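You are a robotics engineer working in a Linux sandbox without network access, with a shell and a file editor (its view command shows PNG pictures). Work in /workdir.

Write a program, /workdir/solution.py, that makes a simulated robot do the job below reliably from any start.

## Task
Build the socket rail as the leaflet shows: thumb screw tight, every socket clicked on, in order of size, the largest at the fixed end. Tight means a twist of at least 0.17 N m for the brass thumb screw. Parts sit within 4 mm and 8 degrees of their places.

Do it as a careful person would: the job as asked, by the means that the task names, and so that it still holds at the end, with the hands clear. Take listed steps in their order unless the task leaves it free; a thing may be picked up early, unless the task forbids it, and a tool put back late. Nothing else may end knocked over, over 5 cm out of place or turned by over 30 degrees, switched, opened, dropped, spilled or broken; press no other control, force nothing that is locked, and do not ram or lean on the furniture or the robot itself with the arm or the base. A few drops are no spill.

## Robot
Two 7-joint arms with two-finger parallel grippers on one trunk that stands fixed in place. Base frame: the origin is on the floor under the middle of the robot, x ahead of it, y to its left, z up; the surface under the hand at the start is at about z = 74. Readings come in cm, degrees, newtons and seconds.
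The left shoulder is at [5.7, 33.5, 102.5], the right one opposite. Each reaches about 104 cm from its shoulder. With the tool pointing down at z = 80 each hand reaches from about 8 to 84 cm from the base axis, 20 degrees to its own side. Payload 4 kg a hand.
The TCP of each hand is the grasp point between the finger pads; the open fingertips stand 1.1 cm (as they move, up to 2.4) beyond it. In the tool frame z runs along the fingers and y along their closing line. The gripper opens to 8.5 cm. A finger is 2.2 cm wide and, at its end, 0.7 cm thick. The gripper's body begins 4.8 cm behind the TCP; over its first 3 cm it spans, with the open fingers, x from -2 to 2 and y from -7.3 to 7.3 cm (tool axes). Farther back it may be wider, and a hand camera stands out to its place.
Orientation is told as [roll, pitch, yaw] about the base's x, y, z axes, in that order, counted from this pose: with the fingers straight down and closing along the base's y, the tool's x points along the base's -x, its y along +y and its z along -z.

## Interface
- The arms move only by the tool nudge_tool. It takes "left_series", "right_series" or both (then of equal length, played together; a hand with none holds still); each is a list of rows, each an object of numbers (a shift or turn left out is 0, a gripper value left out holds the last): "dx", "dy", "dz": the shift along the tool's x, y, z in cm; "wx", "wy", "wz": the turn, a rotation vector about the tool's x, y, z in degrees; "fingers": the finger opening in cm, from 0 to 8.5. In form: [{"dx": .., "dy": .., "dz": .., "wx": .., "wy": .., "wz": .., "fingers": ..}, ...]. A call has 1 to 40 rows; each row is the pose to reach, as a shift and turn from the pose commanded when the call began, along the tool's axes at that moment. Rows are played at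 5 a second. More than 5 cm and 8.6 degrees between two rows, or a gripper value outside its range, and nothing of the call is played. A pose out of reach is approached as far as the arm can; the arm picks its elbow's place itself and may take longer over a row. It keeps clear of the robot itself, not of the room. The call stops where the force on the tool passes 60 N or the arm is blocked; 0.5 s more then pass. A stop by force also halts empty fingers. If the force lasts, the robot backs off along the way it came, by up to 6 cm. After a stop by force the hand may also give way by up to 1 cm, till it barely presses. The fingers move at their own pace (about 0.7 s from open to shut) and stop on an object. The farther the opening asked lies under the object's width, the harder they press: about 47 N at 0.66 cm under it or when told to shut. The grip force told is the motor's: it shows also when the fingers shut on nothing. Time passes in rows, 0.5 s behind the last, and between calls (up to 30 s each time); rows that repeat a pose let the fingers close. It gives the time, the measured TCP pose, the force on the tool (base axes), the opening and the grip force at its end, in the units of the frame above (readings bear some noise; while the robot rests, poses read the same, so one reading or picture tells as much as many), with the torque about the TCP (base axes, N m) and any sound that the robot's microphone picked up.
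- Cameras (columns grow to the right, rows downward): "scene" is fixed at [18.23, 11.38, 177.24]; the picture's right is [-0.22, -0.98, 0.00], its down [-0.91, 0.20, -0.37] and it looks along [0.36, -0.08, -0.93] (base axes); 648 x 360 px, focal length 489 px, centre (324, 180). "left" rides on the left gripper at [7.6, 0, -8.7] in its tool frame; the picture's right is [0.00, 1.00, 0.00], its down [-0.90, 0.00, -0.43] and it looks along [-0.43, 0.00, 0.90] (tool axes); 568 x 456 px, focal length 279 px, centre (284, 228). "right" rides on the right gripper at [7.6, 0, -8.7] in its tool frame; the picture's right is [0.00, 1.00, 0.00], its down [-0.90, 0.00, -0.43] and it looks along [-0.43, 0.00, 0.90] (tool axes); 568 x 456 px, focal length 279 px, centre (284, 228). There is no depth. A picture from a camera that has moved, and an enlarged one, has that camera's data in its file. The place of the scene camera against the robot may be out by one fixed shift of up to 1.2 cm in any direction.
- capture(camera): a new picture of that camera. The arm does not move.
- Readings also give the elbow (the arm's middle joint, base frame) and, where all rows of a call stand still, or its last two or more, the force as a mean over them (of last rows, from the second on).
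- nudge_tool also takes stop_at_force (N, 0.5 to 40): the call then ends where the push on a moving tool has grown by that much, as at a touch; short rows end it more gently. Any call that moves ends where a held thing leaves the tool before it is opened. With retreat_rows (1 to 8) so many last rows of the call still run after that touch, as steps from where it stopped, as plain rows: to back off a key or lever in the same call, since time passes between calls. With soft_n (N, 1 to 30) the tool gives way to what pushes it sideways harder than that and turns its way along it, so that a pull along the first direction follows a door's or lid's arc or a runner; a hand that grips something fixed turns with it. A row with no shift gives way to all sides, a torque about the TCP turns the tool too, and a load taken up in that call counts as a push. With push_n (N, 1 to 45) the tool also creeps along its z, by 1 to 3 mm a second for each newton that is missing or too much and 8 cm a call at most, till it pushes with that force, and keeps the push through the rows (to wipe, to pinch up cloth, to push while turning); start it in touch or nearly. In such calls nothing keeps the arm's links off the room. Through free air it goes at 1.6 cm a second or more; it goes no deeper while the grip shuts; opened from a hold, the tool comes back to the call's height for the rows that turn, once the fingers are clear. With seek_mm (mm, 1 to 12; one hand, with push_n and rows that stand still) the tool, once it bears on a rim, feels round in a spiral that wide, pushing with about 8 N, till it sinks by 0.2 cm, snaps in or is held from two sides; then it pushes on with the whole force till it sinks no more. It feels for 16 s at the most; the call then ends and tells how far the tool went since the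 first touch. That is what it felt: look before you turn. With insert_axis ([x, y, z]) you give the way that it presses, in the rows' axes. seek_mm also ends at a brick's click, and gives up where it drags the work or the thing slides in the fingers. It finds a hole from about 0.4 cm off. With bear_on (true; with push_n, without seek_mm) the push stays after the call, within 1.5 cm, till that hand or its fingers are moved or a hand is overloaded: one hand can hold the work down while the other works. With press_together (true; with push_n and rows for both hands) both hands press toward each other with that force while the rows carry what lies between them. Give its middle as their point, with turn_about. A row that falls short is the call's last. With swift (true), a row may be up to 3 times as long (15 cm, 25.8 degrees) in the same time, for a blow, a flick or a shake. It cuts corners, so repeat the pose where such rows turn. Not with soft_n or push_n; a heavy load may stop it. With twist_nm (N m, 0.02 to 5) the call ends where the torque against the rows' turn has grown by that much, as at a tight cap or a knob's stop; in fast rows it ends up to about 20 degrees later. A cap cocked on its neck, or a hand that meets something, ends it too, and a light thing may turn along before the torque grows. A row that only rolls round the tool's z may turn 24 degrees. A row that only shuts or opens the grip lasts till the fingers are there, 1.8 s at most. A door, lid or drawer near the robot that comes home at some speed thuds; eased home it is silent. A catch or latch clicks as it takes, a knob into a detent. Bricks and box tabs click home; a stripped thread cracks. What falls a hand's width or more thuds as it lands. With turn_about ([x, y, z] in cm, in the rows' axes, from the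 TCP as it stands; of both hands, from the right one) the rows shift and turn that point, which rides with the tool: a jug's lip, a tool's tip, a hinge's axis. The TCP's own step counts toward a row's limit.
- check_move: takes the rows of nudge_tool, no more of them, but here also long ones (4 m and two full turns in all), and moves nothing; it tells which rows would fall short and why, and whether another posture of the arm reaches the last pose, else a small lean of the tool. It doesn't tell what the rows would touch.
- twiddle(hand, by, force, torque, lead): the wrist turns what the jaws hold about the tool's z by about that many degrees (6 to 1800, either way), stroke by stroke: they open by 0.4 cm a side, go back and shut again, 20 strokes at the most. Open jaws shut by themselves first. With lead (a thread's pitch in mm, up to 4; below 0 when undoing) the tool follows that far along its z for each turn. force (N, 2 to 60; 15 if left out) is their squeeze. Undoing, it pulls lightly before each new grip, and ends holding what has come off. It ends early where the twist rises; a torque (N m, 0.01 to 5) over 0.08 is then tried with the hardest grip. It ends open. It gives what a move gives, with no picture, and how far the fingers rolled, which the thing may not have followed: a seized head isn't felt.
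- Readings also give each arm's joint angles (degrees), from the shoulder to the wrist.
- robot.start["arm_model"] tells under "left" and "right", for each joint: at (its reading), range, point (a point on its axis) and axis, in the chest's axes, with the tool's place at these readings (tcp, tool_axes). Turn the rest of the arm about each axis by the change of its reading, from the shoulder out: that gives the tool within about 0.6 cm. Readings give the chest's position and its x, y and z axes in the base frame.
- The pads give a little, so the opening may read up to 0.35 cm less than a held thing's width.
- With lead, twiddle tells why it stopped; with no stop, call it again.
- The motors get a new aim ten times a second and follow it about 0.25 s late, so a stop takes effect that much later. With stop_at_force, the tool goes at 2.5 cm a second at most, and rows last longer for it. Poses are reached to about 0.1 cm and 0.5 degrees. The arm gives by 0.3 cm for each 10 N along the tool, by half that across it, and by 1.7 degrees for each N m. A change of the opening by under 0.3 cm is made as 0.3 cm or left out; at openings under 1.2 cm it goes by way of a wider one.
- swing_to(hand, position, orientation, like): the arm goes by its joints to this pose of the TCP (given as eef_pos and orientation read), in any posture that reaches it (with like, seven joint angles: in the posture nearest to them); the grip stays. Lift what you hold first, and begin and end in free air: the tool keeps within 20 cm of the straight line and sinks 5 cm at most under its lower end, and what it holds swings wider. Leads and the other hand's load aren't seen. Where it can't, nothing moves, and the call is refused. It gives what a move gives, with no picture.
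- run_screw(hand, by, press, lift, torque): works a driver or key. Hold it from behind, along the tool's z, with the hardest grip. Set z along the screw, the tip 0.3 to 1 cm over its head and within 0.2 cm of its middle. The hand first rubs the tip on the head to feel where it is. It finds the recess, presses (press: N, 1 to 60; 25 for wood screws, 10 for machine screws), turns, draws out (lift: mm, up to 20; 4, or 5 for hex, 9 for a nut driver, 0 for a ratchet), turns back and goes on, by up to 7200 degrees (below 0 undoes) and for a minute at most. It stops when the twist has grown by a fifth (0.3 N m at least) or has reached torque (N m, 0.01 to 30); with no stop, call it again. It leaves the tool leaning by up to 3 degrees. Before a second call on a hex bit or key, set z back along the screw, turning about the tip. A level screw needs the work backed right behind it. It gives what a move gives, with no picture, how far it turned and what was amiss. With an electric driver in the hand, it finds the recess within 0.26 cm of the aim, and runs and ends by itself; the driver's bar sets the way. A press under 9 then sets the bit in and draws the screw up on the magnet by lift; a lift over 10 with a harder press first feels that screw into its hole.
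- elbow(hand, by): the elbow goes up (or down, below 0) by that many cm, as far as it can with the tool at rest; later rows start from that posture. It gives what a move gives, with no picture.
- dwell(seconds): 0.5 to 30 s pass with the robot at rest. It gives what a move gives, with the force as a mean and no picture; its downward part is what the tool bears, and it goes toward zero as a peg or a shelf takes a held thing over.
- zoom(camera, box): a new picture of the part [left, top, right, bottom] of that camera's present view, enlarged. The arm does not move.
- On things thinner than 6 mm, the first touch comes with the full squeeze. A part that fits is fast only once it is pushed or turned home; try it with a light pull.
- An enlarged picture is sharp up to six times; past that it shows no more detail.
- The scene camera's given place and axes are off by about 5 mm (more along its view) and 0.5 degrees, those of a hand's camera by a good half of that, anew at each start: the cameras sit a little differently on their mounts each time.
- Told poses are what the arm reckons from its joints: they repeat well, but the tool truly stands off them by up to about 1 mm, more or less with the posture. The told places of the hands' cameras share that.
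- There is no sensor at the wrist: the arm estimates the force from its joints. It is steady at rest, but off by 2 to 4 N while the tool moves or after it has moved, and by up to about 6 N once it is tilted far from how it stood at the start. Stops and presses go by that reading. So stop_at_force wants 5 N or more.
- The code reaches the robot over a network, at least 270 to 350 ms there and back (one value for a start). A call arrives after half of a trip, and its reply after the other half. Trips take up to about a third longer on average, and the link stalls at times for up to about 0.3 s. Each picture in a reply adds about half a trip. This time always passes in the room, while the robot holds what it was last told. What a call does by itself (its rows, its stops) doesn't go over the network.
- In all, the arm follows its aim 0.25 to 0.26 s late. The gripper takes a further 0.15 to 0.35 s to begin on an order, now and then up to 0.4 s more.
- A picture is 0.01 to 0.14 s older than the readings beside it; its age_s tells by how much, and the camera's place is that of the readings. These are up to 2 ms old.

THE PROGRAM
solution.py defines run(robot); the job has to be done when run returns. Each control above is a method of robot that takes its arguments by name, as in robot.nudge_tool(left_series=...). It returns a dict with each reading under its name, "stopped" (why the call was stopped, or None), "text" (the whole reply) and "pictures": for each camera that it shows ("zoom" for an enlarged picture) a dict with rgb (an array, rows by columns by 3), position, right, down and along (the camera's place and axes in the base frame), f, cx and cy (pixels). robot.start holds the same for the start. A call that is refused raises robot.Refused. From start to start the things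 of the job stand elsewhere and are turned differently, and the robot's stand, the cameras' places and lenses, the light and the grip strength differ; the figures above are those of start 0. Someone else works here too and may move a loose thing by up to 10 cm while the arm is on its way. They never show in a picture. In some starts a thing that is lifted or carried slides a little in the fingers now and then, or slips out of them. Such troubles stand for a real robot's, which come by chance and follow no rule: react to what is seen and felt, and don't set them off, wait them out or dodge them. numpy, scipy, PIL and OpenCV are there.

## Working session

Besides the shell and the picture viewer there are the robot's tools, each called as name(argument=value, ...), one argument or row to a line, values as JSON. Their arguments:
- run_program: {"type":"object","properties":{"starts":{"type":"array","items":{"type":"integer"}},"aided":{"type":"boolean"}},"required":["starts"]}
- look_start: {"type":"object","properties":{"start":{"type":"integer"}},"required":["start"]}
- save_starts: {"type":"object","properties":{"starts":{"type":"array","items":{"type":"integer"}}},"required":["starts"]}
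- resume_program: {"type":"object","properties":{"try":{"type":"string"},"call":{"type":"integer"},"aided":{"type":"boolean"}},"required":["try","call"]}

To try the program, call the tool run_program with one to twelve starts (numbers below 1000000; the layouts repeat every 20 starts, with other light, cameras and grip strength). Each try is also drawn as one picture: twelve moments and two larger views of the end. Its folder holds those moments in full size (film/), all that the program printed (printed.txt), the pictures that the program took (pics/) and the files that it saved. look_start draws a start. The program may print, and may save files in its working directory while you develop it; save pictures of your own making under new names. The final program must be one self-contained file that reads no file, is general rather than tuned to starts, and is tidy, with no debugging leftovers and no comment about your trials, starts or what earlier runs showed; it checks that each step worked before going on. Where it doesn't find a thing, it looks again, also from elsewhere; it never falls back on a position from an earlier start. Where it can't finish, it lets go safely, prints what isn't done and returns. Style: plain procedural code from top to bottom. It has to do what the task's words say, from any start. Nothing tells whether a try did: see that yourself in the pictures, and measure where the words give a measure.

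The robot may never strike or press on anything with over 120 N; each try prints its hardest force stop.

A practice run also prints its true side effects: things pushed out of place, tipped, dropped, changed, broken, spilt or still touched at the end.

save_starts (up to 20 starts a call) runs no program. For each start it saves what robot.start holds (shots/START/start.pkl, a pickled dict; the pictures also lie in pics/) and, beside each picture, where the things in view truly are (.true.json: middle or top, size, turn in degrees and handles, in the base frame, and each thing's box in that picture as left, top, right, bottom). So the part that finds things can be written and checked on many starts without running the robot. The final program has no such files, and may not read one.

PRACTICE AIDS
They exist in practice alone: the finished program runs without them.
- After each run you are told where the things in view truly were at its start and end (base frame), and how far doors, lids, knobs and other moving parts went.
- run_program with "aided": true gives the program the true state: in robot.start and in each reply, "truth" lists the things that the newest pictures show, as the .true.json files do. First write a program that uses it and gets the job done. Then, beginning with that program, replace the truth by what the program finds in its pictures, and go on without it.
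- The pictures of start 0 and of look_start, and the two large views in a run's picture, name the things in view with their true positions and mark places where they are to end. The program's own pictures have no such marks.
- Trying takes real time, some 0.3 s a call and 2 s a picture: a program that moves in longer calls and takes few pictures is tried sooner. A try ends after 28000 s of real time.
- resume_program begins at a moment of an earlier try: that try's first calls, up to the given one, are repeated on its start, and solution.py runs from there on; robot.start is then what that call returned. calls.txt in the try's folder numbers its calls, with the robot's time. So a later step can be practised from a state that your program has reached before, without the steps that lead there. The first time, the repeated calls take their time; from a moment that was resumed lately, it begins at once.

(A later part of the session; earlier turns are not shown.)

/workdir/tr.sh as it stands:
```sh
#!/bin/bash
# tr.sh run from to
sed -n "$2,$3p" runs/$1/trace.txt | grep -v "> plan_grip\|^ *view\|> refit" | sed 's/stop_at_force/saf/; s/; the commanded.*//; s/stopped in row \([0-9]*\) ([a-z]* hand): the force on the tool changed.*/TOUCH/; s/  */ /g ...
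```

```bash
cd /workdir && grep -n "passed\|60 N\|blocked\|mount_socket.*15" runs/013_start1/trace.txt | cut -c1-250 | head; n=$(grep -n "does not show at its place" runs/013_start1/trace.txt | head -1 | cut -d: -f1); ./tr.sh 013_start1 $((n-22)) $((n+22)); grep -n -i "force" runs/013_start1/calls.txt | head -3
```

```text
752: #730 nudge l {'push_n': 35} [54.47 10.29 83.32] [ 0.1 -0.1 90.3] F [-1.2  0.5  3.5] Mz -0.07 w 1.16 heard: snap stopped in row 4 (left hand): the force on the tool passed its limit at 60 N (the readings are from after the 
1045:> mount_socket #999 socket 15
1198:> mount_socket #1203 socket 15
1252:> mount_socket #1324 socket 15
1306:> mount_socket #1445 socket 15
1360:> mount_socket #1566 socket 15
1414:> mount_socket #1687 socket 15
1468:> mount_socket #1808 socket 15
1522:> mount_socket #1929 socket 15
 #1064 l {'push_n': 8} [54.34 -4.88 83.25] [-0.1 -0.7 50.2] F [-4.3 0.3 7.2] Mz 0.07 w 2.49
 #1065 l {'push_n': 8} [54.28 -4.85 83.25] [-0.3 -0.8 56.2] F [-4.4 1.9 6.7] Mz 0.0 w 2.49
 #1066 l {'push_n': 8} [54.33 -4.9 83.25] [-0.3 -0.7 62.1] F [-3.5 0.9 8.3] Mz -0.04 w 2.49
 #1067 l {'push_n': 8} [54.3 -4.86 83.25] [-0.1 -0.5 68.1] F [-3.6 2.7 7.2] Mz -0.08 w 2.49
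 #1068 l {'push_n': 8} [54.24 -4.86 83.25] [0. -1. 74.1] F [-3.1 2.3 6.9] Mz -0.02 w 2.49
 #1069 l {'push_n': 8} [54.24 -4.94 82.85] [-0.2 -0.7 80.1] F [-2.4 1.1 7.3] Mz 0.0 w 2.49
 #1070 l {'push_n': 10} [54.29 -4.96 82.79] [-0.3 -0.8 77.1] F [-3.8 -0.7 9.2] Mz -0.02 w 2.49
 #1071 l [54.29 -4.96 82.79] [-0.3 -0.8 77.1] F [-2.7 -1.5 5.] Mz 0.01 w 2.49
 #1072 l [54.29 -4.96 82.8] [-0.2 -0.9 77.1] F [-1.8 -0.9 1.6] Mz 0.03 w 2.96
 #1073 l {'saf': 20} [54.24 -4.9 85.6] [-0.3 -0.9 77.1] F [-1.6 2. -0.2] Mz -0.15 w 3.0
 #1074 l [54.26 -4.82 85.58] [-0.3 -0.9 77.1] F [-0.3 1.3 0.8] Mz -0.07 w 1.37
 #1075 l {'saf': 10} [54.32 -4.95 84.82] [0.2 -0.1 90.] F [-0.8 0.9 1.8] Mz 0.08 w 1.41
 #1076 l {'saf': 8} [54.37 -4.98 84.16] [0.1 0. 90.4] F [-2. 1.5 2.9] Mz 0.1 w 1.41 TOUCH
 #1077 l {'push_n': 15} [54.39 -5.08 83.9] [0.1 0.1 90.3] F [-4.9 3.4 12.9] Mz 0.08 w 1.44
 #1078 l {'push_n': 25} [54.42 -5.11 83.76] [0. 0.2 90.2] F [-5.4 5.7 26.1] Mz 0.08 w 1.44
 #1079 l {'push_n': 35} [54.44 -5.02 83.29] [0. 0.2 90.3] F [-9.2 6.7 32.] Mz 0.12 w 1.44 heard: snap
 #1080 l [54.26 -4.88 87.28] [0. 0.1 90.3] F [-1.1 -0.2 -0.7] Mz 0.04 w 1.41
 #1081 l [54.25 -4.88 87.23] [0. 0.1 89.8] F [-1.1 0.8 0.4] Mz 0.1 w 8.51
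 > confirm #1081 left <socket 15 [54.32 -4.94 79.03] t0 m0.79/0.39 left w2.49 o3.8 c-0.3> 0.3
 = None None
 !! the socket 15 does not show at its place
 !! the socket 15 does not show at its place
> make_safe #1082
> look_at #1082 [54.31 -4.71 79.14]
 #1086 r [27.03 -36.06 102.] [-0.2 0.1 -135.2] F [0.4 -0.9 -0.1] Mz -0.07 w 8.51
 =
> take_stock #1095
 #1100 l [26.98 35.99 101.97] [0. 0. 135.1] F [0.6 1. 2.5] Mz 0.11 w 8.51
 #1114 r [27. -36.03 101.97] [0.1 0.1 -135.] F [0.7 -0.7 2.4] Mz -0.06 w 8.51
 > survey #1124 [{} {} {}]
 #1128 l [27.03 35.97 101.98] [-0.1 0.1 135.1] F [-0.9 0.3 1.] Mz 0.0 w 8.51
```

```bash
cd /workdir && wc -l src/*.py && cat src/p01*.py src/p02*.py
```

```text
   52 src/base0.py
   49 src/kin0.py
  124 src/p01_geom.py
  121 src/p02_shapes.py
  117 src/p03_arm.py
  114 src/p04_view.py
   99 src/p05_fit.py
  180 src/p06_find.py
  149 src/p07_move.py
  134 src/p08_look.py
  177 src/p09_plan.py
  122 src/p10_carry.py
  219 src/p11_mount.py
   58 src/p12_run.py
   57 src/x_log.py
 1772 total
"""Builds the socket rail: eight clips, the stop, the thumb screw, then the sockets by size.

Lengths are in cm, angles in degrees. A pose is a place p and a matrix Q whose columns are
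the axes of the tool or part, both in the base frame.
"""
from collections import Counter
from functools import lru_cache

import cv2
import numpy as np
from scipy import ndimage
from scipy.spatial import ConvexHull
from scipy.spatial.transform import Rotation

X, Y, Z = np.eye(3)
FINGERS_DOWN = np.diag([-1.0, 1.0, -1.0])
HANDS = ('left', 'right')
SIDE = {'left': 1, 'right': -1}
world = {}


class Setback(Exception):
    """A step did not work out."""


# ---------------------------------------------------------------- geometry

def unit(v):
    v = np.asarray(v, float)
    return v / (np.linalg.norm(v, axis=-1, keepdims=True) + 1e-12)


def turn(axis, degrees=1.0):
    """The rotation by so many degrees for each unit of the axis' length."""
    return Rotation.from_rotvec(np.asarray(axis, float) * degrees, degrees=True).as_matrix()


def turn_of(Q):
    return Rotation.from_matrix(Q).as_rotvec(degrees=True)


def angle(a, b):
    return float(np.degrees(np.arccos(np.clip(unit(a) @ unit(b), -1, 1))))


def heading(v):
    return float(np.degrees(np.arctan2(v[1], v[0])))


def distance(a, b):
    return float(np.linalg.norm(a - b))


def wrap(degrees, period=360):
    return (degrees + period / 2) % period - period / 2


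def frame(z, y):
    """Axes with the given z, and y as near to the given one as can be."""
    z = unit(z)
    x = unit(np.cross(y, z))
    return np.stack([x, np.cross(z, x), z], 1)


def pointing_down(yaw, tilt=0.0):
    """The tool's axes; a positive tilt leans the wrist away from the camera's side."""
    return turn(Z, yaw) @ turn(Y, tilt) @ FINGERS_DOWN


def block(xs, ys, zs):
    return np.array([[x, y, z] for x in xs for y in ys for z in zs], float)


def slab(length, width, corner, zs):
    """The corners of a centred box whose upright edges are cut off."""
    a, b = length / 2, width / 2
    return np.vstack([block((-a, a), (corner - b, b - corner), zs),
                      block((corner - a, a - corner), (-b, b), zs)])


def ring(radius, z, sides=40):
    a = np.arange(sides) * 2 * np.pi / sides
    return np.stack([radius * np.cos(a), radius * np.sin(a), np.full(sides, float(z))], 1)


def lathe(*profile):
    return np.vstack([ring(radius, z) for radius, z in profile])


def depth_in(planes, points):
    """How far each point lies inside a union of convex pieces; negative outside."""
    return -(points @ planes[..., :3].transpose(0, 2, 1) + planes[:, None, :, 3]).max(2).min(0)


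def make_shape(pieces, marks=(), spacing=0.12):
    """A union of convex pieces, with points along its edges and along marked loops."""
    planes, lines = [], []
    for piece in pieces:
        hull = ConvexHull(piece)
        normals = hull.equations[:, :3]
        planes.append(hull.equations[np.unique(hull.equations.round(4), axis=0, return_index=True)[1]])
        for i, others in enumerate(hull.neighbors):
            for j in others[others > i]:
                if normals[i] @ normals[j] < 0.9999:
                    a, b = piece[np.intersect1d(hull.simplices[i], hull.simplices[j])]
                    lines.append((a, b, normals[i], normals[j], normals[i] @ normals[j] < 0.88))
    for loop, normal in marks:
        lines += [(a, b, normal, normal, True) for a, b in zip(loop, np.roll(loop, 1, 0))]
    most = max(map(len, planes))
    planes = np.array([np.resize(p, (most, 4)) for p in planes])
    rows = []
    for a, b, n1, n2, sharp in lines:
        count = max(1, round(np.linalg.norm(b - a) / spacing))
        rows += [np.r_[a + (b - a) * (k + 0.5) / count, unit(b - a), n1, n2, sharp] for k in range(count)]
    rows = np.array(rows)
    real = depth_in(planes, rows[:, :3]) < 0.005
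    for n, other in ((rows[:, 6:9], rows[:, 9:12]), (rows[:, 9:12], rows[:, 6:9])):
        slant = other - n * (n * other).sum(1, keepdims=True)
        beyond = rows[:, :3] + 0.03 * unit(slant)
        seam = (depth_in(planes, beyond - 0.01 * n) > 0.005) & (depth_in(planes, beyond + 0.01 * n) < -0.005)
        real &= ~(seam & (np.linalg.norm(slant, axis=1) > 0.5))
    return {'pieces': pieces, 'planes': planes, 'edges': rows[real]}


# ---------------------------------------------------------------- the kit and its bench
# A part's origin is the middle of its underside, and its z points up when it is mounted.
# The rail's origin is its open end on the board, and its x points to the fixed end.

SOCKET_WIDTHS = np.array([3.5, 3.23, 3.085, 2.9, 2.665, 2.48, 2.35, 2.22])
STEPS = ['clip'] * 8 + ['stop', 'screw'] + [f'socket {size}' for size in (24, 22, 21, 19, 17, 15, 13, 10)]
COLOURS = {'clip': 'red', 'stop': 'dark', 'screw': 'brass', 'socket': 'dark'}
HEIGHTS = {'clip': 2.5, 'stop': 2.2, 'screw': 4.4, 'socket': 3.8}
CLIP_LENGTH, PLATE_TOP, SOCKET_RADIUS = 3.8, 1.2, 1.4
RAIL_LENGTH, RAIL_FLOOR, THREAD_AT, THREAD_DEPTH = 33.4, 0.7, 1.45, 0.4
BOARD_THICKNESS, BOARD_HEIGHT = 1.2, 75.2


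def runner(length):
    """Foot, neck and plate of a part that slides in the rail."""
    return [slab(min(length, 3.7), 2.48, 0.2, (0, 0.43)),
            slab(min(length, 3.75), 1.2, 0, (0.43, 0.83)), slab(length, 2.8, 0.24, (0.83, PLATE_TOP))]


STUD = np.vstack([slab(1.24, 1.24, 0, (PLATE_TOP, 2.32)), slab(0.92, 0.92, 0, (2.5,))])
SCREW_HEAD = [lathe((0.65, 2.6), (0.65, 3.2)), lathe((1.22, 3.2), (1.22, 4.29), (1.11, 4.4))]
CLIP, STOP = runner(CLIP_LENGTH) + [STUD], runner(2.7) + [slab(2.2, 2.4, 0, (PLATE_TOP, 2.2))]
STOP_HOLE = [(ring(0.385, 2.2, 20), Z)]
SHAPES = {
    'clip': make_shape(CLIP),
    'clip top': make_shape(CLIP[2:]),
    'stop': make_shape(STOP, STOP_HOLE),
    'stop top': make_shape(STOP[2:], STOP_HOLE),
    'screw': make_shape([lathe((0.23, 0), (0.29, 0.06), (0.29, 2.6))] + SCREW_HEAD),
    'screw head': make_shape(SCREW_HEAD),
    'socket': make_shape([lathe((SOCKET_RADIUS - 0.1, 0), (SOCKET_RADIUS, 0.1),
                                (SOCKET_RADIUS, 3.7), (SOCKET_RADIUS - 0.1, 3.8))]),
}

LIPS = [np.array([[x, side * y, z] for z in (1.22, 1.43)
                  for x, y in ((0, 1.7), (RAIL_LENGTH, 1.7), (RAIL_LENGTH, 0.85), (0.5, 0.85), (0, 1.03))])
        for side in (1, -1)]
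WALLS = [block((0, RAIL_LENGTH), (side * 1.7, side * 1.48), (RAIL_FLOOR, 1.22)) for side in (1, -1)]
PROFILE = [block((0, RAIL_LENGTH + 1.6), (-1.7, 1.7), (0, RAIL_FLOOR))] + WALLS + LIPS
END_CAP = block((RAIL_LENGTH, RAIL_LENGTH + 1.6), (-1.7, 1.7), (RAIL_FLOOR, 2.3))
LOADING_BLOCK = block((-6.2, -0.04), (-2.2, 2.2), (0, RAIL_FLOOR))
SHAPES['rail'] = make_shape(PROFILE + [END_CAP, LOADING_BLOCK],
                            [(ring(0.3, RAIL_FLOOR, 16) + THREAD_AT * X, Z)], spacing=0.25)

NEST = [block(xs, (side * 1.75, side * 2.85), (0, 1.0)) for xs in ((2.3, 5.6), (29.5, 32.8)) for side in (1, -1)]
NEST.append(block((35.0, 36.3), (-1.6, 1.6), (0, 1.0)))
HOLDER = block((-17.95, -14.95), (0.65, 3.65), (0, 1.3))
BOARD = block((-21.7, 49.9), (-23.2, 8.4), (-BOARD_THICKNESS, 0))
TABLE = block((-45.7, 74.3), (-43.8, 34.2), (-BOARD_THICKNESS - 1, -BOARD_THICKNESS))
LEAFLET = [block((-6.9, 35.5), (-23.6 - 0.2 * z, -40), (-BOARD_THICKNESS, z + 4)) for z in range(0, 25, 4)]
SIDE_WALL = block((74.5, 110), (-70, 70), (-BOARD_THICKNESS, 120))


def fingertip(opening):
    """How far the fingertips stand beyond the TCP."""
    return np.sqrt(5.7 ** 2 - (opening / 2 - 0.55) ** 2) - 3.27


def gripper_pieces(opening):
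    """The fingers and their linkage, in the tool's axes."""
    tip, y = fingertip(opening), opening / 2
    pieces = []
    for side in (1, -1):
        for sections in (((0.81, y, y + 0.66, tip), (1.1, y, y + 0.66, tip - 0.29)),
                         ((1.1, y, y + 0.66, tip - 0.29), (1.1, y, y + 0.66, tip - 3.75)),
                         ((0.75, y + 0.66, y + 1.22, tip - 0.6), (0.75, y + 0.66, y + 1.35, tip - 3.75)),
                         ((1.35, y, y + 1.4, tip - 3.5), (1.4, y, y + 2.9, tip - 4.6)),
                         ((1.7, y * 0.8, y + 2.9, tip - 4.6), (1.95, 0, 7.3, -7.3))):
            faces = [block((-x, x), (side * a, side * b), (z,)) for x, a, b, z in sections]
            pieces.append(np.stack(faces, 1).reshape(8, 3))
    return pieces + [block((-2, 2), (-3.7, 3.7), (-4.8, -10))]


WRIST_PIECES = [block((-2, 2), (-7.3, 7.3), (-7.3, -9.5)), block((-5.2, -2), (-1.5, 1.5), (-8.3, -12)),
                block((2, 9.6), (-1.6, 1.6), (-8.2, -11.6)), block((0, 8), (-4.5, 4.5), (-13.3, -16.7)),
                block((-4.2, 4.2), (-4.2, 4.2), (-10, -28))]


def pad_shape(opening):
    a = np.linspace(0, np.pi / 2, 7)
    tip = fingertip(opening) - 0.01
    outline = [(side * (0.61 + 0.49 * np.cos(t)), tip - 0.49 + 0.49 * np.sin(t)) for side in (1, -1) for t in a]
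    outline += [(side * 1.1, tip - 3.75) for side in (1, -1)]
    return make_shape([np.array([[x, side * (opening / 2 + y), z] for x, z in outline for y in (0, 0.66)])
                       for side in (1, -1)])


def stretched(part):
    return part['Q'] * [part.get('wide', 1), part.get('wide', 1), 1]


def placed(part, points):
    return np.asarray(points, float) @ stretched(part).T + part['p']


def pieces_of(part):
    return [placed(part, piece) for piece in part['shape']['pieces']]


def middle(part):
    return placed(part, Z * (3.6 if part['kind'] == 'screw' else HEIGHTS.get(part['kind'], 0) / 2))


def new_part(kind, centre, Q, wide=1.0):
    part = {'kind': kind, 'name': kind, 'colour': COLOURS[kind], 'shape': SHAPES[kind], 'p': 0, 'Q': Q, 'wide': wide}
    return dict(part, p=centre - middle(part))


def carried(part, p, Q):
    """A part that is given in the axes p, Q, in the base frame."""
    return dict(part, p=p + Q @ part['p'], Q=Q @ part['Q'])


def relative(part, p, Q):
    return dict(part, p=(part['p'] - p) @ Q, Q=Q.T @ part['Q'])


def tilt_of(part):
    return angle(part['Q'][:, 2], Z)
```

```bash
cd /workdir && cat src/p03*.py src/p07*.py
```

```text
# ---------------------------------------------------------------- the arms

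def make_arm(start, hand):
    model = start['arm_model'][hand]
    chest, origin = np.array(start['chest axes'], float).T, np.array(start['chest position'])
    return {'at': np.array(model['at']), 'range': np.array(model['range']),
            'axis': unit(model['axis'] @ chest.T), 'point': model['point'] @ chest.T + origin,
            'tcp': chest @ model['tcp'] + origin, 'Q': turn(turn_of(chest @ np.array(model['tool_axes']).T))}


def forward(hand, q):
    """For rows of joint angles: the tool's poses, and the joints' places and axes."""
    arm = world['arms'][hand]
    change = np.atleast_2d(q) - arm['at']
    R, shift = np.tile(np.eye(3), (len(change), 1, 1)), 0
    places, axes = [], []
    for j in range(7):
        places.append(R @ arm['point'][j] + shift)
        axes.append(R @ arm['axis'][j])
        R = R @ turn(change[:, j, None] * arm['axis'][j])
        shift = places[-1] - R @ arm['point'][j]
    return R @ arm['tcp'] + shift, R @ arm['Q'], np.stack(places, 1), np.stack(axes, 1)


def inverse(hand, p, Q, q):
    """Joint angles near q that reach the poses, and which of them are usable."""
    q, freedom = np.array(q, float), np.array([1, 1, 0.05, 1, 1, 1, 1])
    for _ in range(12):
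        now, R, places, axes = forward(hand, q)
        error = np.c_[(p - now) / 30, np.radians(turn_of(Q @ R.transpose(0, 2, 1)))]
        if np.abs(error).max() < 1e-4:
            break
        J = np.concatenate([np.cross(axes, now[:, None] - places) / 30, axes], 2) * freedom[:, None]
        step = (J @ np.linalg.solve(J.transpose(0, 2, 1) @ J + 1e-4 * np.eye(6), error[..., None]))[..., 0] * freedom
        q += np.degrees(step / np.maximum(1, np.abs(step).max(1, keepdims=True) / 0.4))
    low, high = world['arms'][hand]['range'].T
    return q, (np.abs(error).max(1) < 2e-3) & (q > low + 4).all(1) & (q < high - 4).all(1) & (q[:, 3] > 12)


def postures(hand, p, Q, swivel=0.0):
    """Elbow-up joint angles for the poses, the elbow swung inward by swivel, and which are usable."""
    tcp, upright, places, axes = (v[0] for v in forward(hand, np.zeros(7)))
    upper, fore, tool_length = np.diff([places[1, 2], places[3, 2], places[5, 2], tcp[2]])
    wrist = p - tool_length * Q[:, :, 2] - places[1]
    span, along = np.minimum(np.linalg.norm(wrist, axis=1, keepdims=True), upper + fore - 0.1), unit(wrist)
    up = unit(Z - along[:, 2:] * along)
    swivel = np.radians(SIDE[hand] * swivel)
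    foot = (upper ** 2 - fore ** 2 + span ** 2) / (2 * span)
    rise = np.sqrt(np.maximum(upper ** 2 - foot ** 2, 1e-4))
    z = unit(foot * along + rise * (np.cos(swivel) * up + np.sin(swivel) * np.cross(along, up)))
    forearm = unit(span * along - upper * z)
    y = unit(np.cross(z, forearm))
    shoulder = np.stack([np.cross(y, z), y, z], 2)
    bend = np.degrees(np.arccos(np.clip((z * forearm).sum(1), -1, 1)))
    rest = (shoulder @ turn(bend[:, None] * Y)).transpose(0, 2, 1) @ Q @ upright.T
    q = np.c_[Rotation.from_matrix(shoulder).as_euler('ZYZ', degrees=True), bend,
              Rotation.from_matrix(rest).as_euler('ZYZ', degrees=True)]
    for flipped, j in ((np.abs(q[:, 2]) > 90, 0), (np.abs(q[:, 4]) > 115, 4)):
        q[flipped, j:j + 3] = q[flipped, j:j + 3] * [1, -1, 1] + [180, 0, 180]
    q, usable = inverse(hand, p, Q, wrap(q * np.sign(axes.sum(1))))
    return q, usable & (np.abs(q[:, 5]) > 12) & (np.abs(q[:, 5]) < 110) & (np.abs(q[:, 6]) < 165)


def command(name, **arguments):
    try:
        reply = getattr(world['robot'], name)(**arguments)
    except world['robot'].Refused as refusal:
        raise Setback(f'{name} was refused: {refusal}')
    if 'left_eef_pos' in reply:
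        world['reading'] = reply
    held = world['held']
    if held and reading(held['hand'], 'grip_width') < 0.3:
        world['held'] = None
        raise Setback(f'the {held["name"]} slipped out of the fingers')
    return reply


def reading(hand, name):
    return np.array(world['reading'][f'{hand}_{name}'], float)


def tool(hand):
    Q = Rotation.from_euler('xyz', reading(hand, 'orientation'), degrees=True).as_matrix()
    return reading(hand, 'eef_pos'), Q @ FINGERS_DOWN


def nudge(hand, p, Q=None, step=3.0, **options):
    """Moves the tool along a straight line."""
    here, axes = tool(hand)
    way = np.r_[(p - here) @ axes, np.zeros(3) if Q is None else turn_of(axes.T @ Q)]
    count = int(min(39, max(np.linalg.norm(way[:3]) / step, np.linalg.norm(way[3:]) / 7))) + 1
    rows = [dict(zip(('dx', 'dy', 'dz', 'wx', 'wy', 'wz'), (way * (k + 1) / count).tolist())) for k in range(count)]
    return command('nudge_tool', **{hand + '_series': rows}, **options)


def settle(hand, p, Q):
    """Brings the tool exactly to a pose in free air."""
    for _ in range(3):
        here, axes = tool(hand)
        if np.linalg.norm(p - here) > 0.05 or np.linalg.norm(turn_of(axes.T @ Q)) > 0.5:
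            nudge(hand, p, Q, stop_at_force=15)
    if np.linalg.norm(p - tool(hand)[0]) > 0.3:
        raise Setback('the hand did not reach its pose')


def set_fingers(hand, opening):
    command('nudge_tool', **{hand + '_series': [{'fingers': float(np.clip(opening, 0, 8.5))}]})
    return float(reading(hand, 'grip_width'))


def swing(hand, p, Q, q):
    orientation = Rotation.from_matrix(Q @ FINGERS_DOWN).as_euler('xyz', degrees=True)
    reply = command('swing_to', hand=hand, position=p.tolist(), orientation=orientation.tolist(), like=q.tolist())
    if np.linalg.norm(p - tool(hand)[0]) > 1.0:
        raise Setback(f'the {hand} arm fell short: {reply["stopped"]}')


# ---------------------------------------------------------------- getting about

def height_map(margin, loose=True, without=None):
    """The height of the bench and of all that stands on it, each thing widened by margin."""
    if world['rail'] is None:
        return np.full((2000, 1400), BOARD_HEIGHT + 5, np.float32)
    pieces = on_bench(BOARD, LOADING_BLOCK, END_CAP, HOLDER, SIDE_WALL, *PROFILE, *NEST, *LEAFLET)
    for part in world['mounted'] + (world['parts'] if loose else []):
        if part is not without:
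            pieces += pieces_of(part)
    heights = np.full((2000, 1400), world['rail']['p'][2] - BOARD_THICKNESS, np.float32)
    for piece in sorted(pieces, key=lambda piece: piece[:, 2].max()):
        outline = cv2.convexHull(np.int32((piece[:, :2] + [0, 100]) * 80))
        cv2.fillConvexPoly(heights, outline, piece[:, 2].max(), shift=3)
        cv2.polylines(heights, [outline], True, piece[:, 2].max(), max(1, int(20 * margin)), shift=3)
    return heights


def clearance(heights, points):
    """How far points lie above a height map."""
    column = np.clip(points[..., 0] * 10 + 0.5, 0, 1399).astype(int)
    row = np.clip(points[..., 1] * 10 + 1000.5, 0, 1999).astype(int)
    return points[..., 2] - heights[row, column]


def surface_points(pieces, spacing):
    """Points all over six-sided pieces."""
    points = []
    for piece in pieces:
        steps = [np.linspace(0, 1, 2 + int(np.linalg.norm(piece[k] - piece[0]) / spacing)) for k in (4, 2, 1)]
        shares = block(*steps)
        shares = shares[(shares % 1 == 0).any(1)]
        weights = np.abs(1 - block((0, 1), (0, 1), (0, 1))[:, None] - shares).prod(2)
        points.append(weights.T @ piece)
    return np.vstack(points)


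def posed(points, p, Q):
    """Points of the tool at each of several poses."""
    return points @ Q.transpose(0, 2, 1) + p[:, None]


def arm_room(hand, q, heights):
    """For each posture, the least room of wrist, forearm and elbow over the bench and from the robot itself."""
    p, _, places, _ = forward(hand, q)
    share = np.linspace(0, 1, 5)[:, None]
    wrist, elbow = places[:, None, 5], places[:, None, 3]
    links = np.concatenate([wrist + share * (elbow - wrist), wrist + 0.4 * (p[:, None] - wrist)], 1)
    shell = 5.5 * np.vstack([ring(1, 0, 8), -Z])
    room = clearance(heights, links[:, :, None] + shell).min((1, 2))
    other = HANDS[hand == 'left']
    far_p, _, far, _ = forward(other, world['parked'][other])
    far = np.vstack([far[0, 5] + share * (far[0, 3] - far[0, 5]), far[0, 5] + share * (far_p - far[0, 5])])
    links = np.concatenate([links, p[:, None]], 1)
    apart = np.linalg.norm(links[:, :, None] - far, axis=3).min((1, 2)) - 20
    from_trunk = np.linalg.norm(np.maximum(np.abs(links[:, [0, 5, 6], :2]) - [0, 20], 0), axis=2).min(1) - 22
    return np.where(np.minimum(apart, from_trunk) > 0, room, -100)


def reachable(hand, p, Q, heights):
    """For each pose the most natural posture with room for the arm, and whether there is one."""
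    q, good = np.zeros((len(p), 7)), np.zeros(len(p), bool)
    for swivel in (0, 20, -25, 40):
        todo = np.flatnonzero(~good)
        if len(todo):
            q[todo], usable = postures(hand, p[todo], Q[todo], swivel)
            good[todo] = usable & (arm_room(hand, q[todo], heights) > 1)
    return q, good


def hand_points(hand):
    """Points all over the hand and what it may hold, in the tool's axes."""
    points = surface_points(gripper_pieces(reading(hand, 'grip_width')) + WRIST_PIECES, 1.5)
    return np.vstack([points] + (pieces_of(world['held']) if world['held'] else []))


def travel(hand, p, Q, q):
    """Takes the tool to a pose and posture along a low path that clears everything."""
    heights, points = np.maximum(height_map(2.0), BOARD_HEIGHT + 2.8), hand_points(hand)
    start, q_start = tool(hand)[0], reading(hand, 'joint angles')
    count = 2 + int(max(np.linalg.norm(p - start) / 2, np.abs(q - q_start).max() / 6))
    share = np.linspace(0, 1, count)[:, None]
    seeds = q_start + share * (q - q_start)
    curve, axes = forward(hand, seeds)[:2]
    line = start + share * (p - start)
    home = np.array([45, SIDE[hand] * 15, 95]) - line
    routes = []
    for path in [line] + [line + unit(home) * pull * np.sin(np.pi * share) ** 0.5 for pull in (6, 14, 24)] + [curve]:
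        lift = np.maximum(0, 2.0 - clearance(heights, posed(points, path, axes)).min(1))
        lift = ndimage.maximum_filter1d(lift, 5)
        path = path + lift[:, None] * Z
        joints, usable = inverse(hand, path, axes, seeds)
        if usable[1:-1].all() and (arm_room(hand, joints, heights)[1:-1] > -1).all():
            routes.append((lift.max() + 2 * len(routes), path, joints, usable))
    if not routes:
        raise Setback(f'the {hand} arm has no clear way')
    _, path, joints, usable = min(routes, key=lambda route: route[0])
    stations, last = [0] * bool(path[0, 2] > start[2] + 0.5), 0
    for k in range(2, count):
        between = forward(hand, np.linspace(joints[last], joints[k], k - last + 1))[0] - path[last:k + 1]
        if np.abs(between[:, :2]).max() > 1.0 or between[:, 2].min() < -0.7 or between[:, 2].max() > 3:
            last = k - 1
            stations.append(last)
    for k in stations + [count - 1] * bool(path[-1, 2] > p[2] + 0.5):
        if usable[k]:
            swing(hand, path[k], axes[k], joints[k])
    swing(hand, p, Q, q)


def go(hand, p, Q):
    q, good = reachable(hand, p[None], Q[None], height_map(2.0))
    if not good[0]:
        raise Setback(f'the {hand} arm cannot reach {p.round(1)}')
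    travel(hand, p, Q, q[0])


def make_way_for(hand):
    """Parks the other arm at its own side."""
    other = HANDS[hand == 'left']
    spot = np.array([27.0, SIDE[other] * 36, 102])
    if np.linalg.norm(tool(other)[0] - spot) > 1:
        go(other, spot, pointing_down(SIDE[other] * 135))
        world['parked'][other] = reading(other, 'joint angles')


def vantage_points(hand, place, count, distance=24.0):
    """Poses and postures from which the hand's camera sees a place from well different sides."""
    aim = unit(MOUNT_AXES[2] - 0.12 * MOUNT_AXES[1])
    rays = np.array([turn(Z, a) @ turn(Y, b) @ -Z for a in range(0, 360, 30) for b in (12, 26, 40)])
    upright = np.array([pointing_down(yaw) for yaw in range(0, 360, 30)])
    rays, upright = np.repeat(rays, len(upright), 0), np.tile(upright, (len(rays), 1, 1))
    lean = np.cross(upright @ aim, rays)
    lean = unit(lean) * np.degrees(np.arccos(np.clip((upright @ aim * rays).sum(1, keepdims=True), -1, 1)))
    Q = turn(lean) @ upright
    p = place - distance * rays - Q @ MOUNT
    heights = height_map(2.0)
    good = (np.linalg.norm(lean, axis=1) < 42) & (clearance(heights, posed(hand_points(hand), p, Q)).min(1) > 3)
    good &= clearance(heights, place - rays[:, None] * np.arange(9, distance, 2)[:, None]).min(1) > 0
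    p, Q, rays = p[good], Q[good], rays[good]
    q, good = reachable(hand, p, Q, heights)
    p, Q, q, rays = p[good], Q[good], q[good], rays[good]
    chosen, last = [], reading(hand, 'joint angles')
    while len(q) and len(chosen) < count:
        spread = np.degrees(np.arccos(np.clip(rays @ rays[chosen].T, -1, 1))).min(1, initial=42)
        chosen.append((spread - 0.06 * np.abs(q - last).max(1) + 25 * (rays[:, 2] < -0.8) * (not chosen)).argmax())
        last = q[chosen[-1]]
    return [(p[k], Q[k], q[k]) for k in chosen]
```

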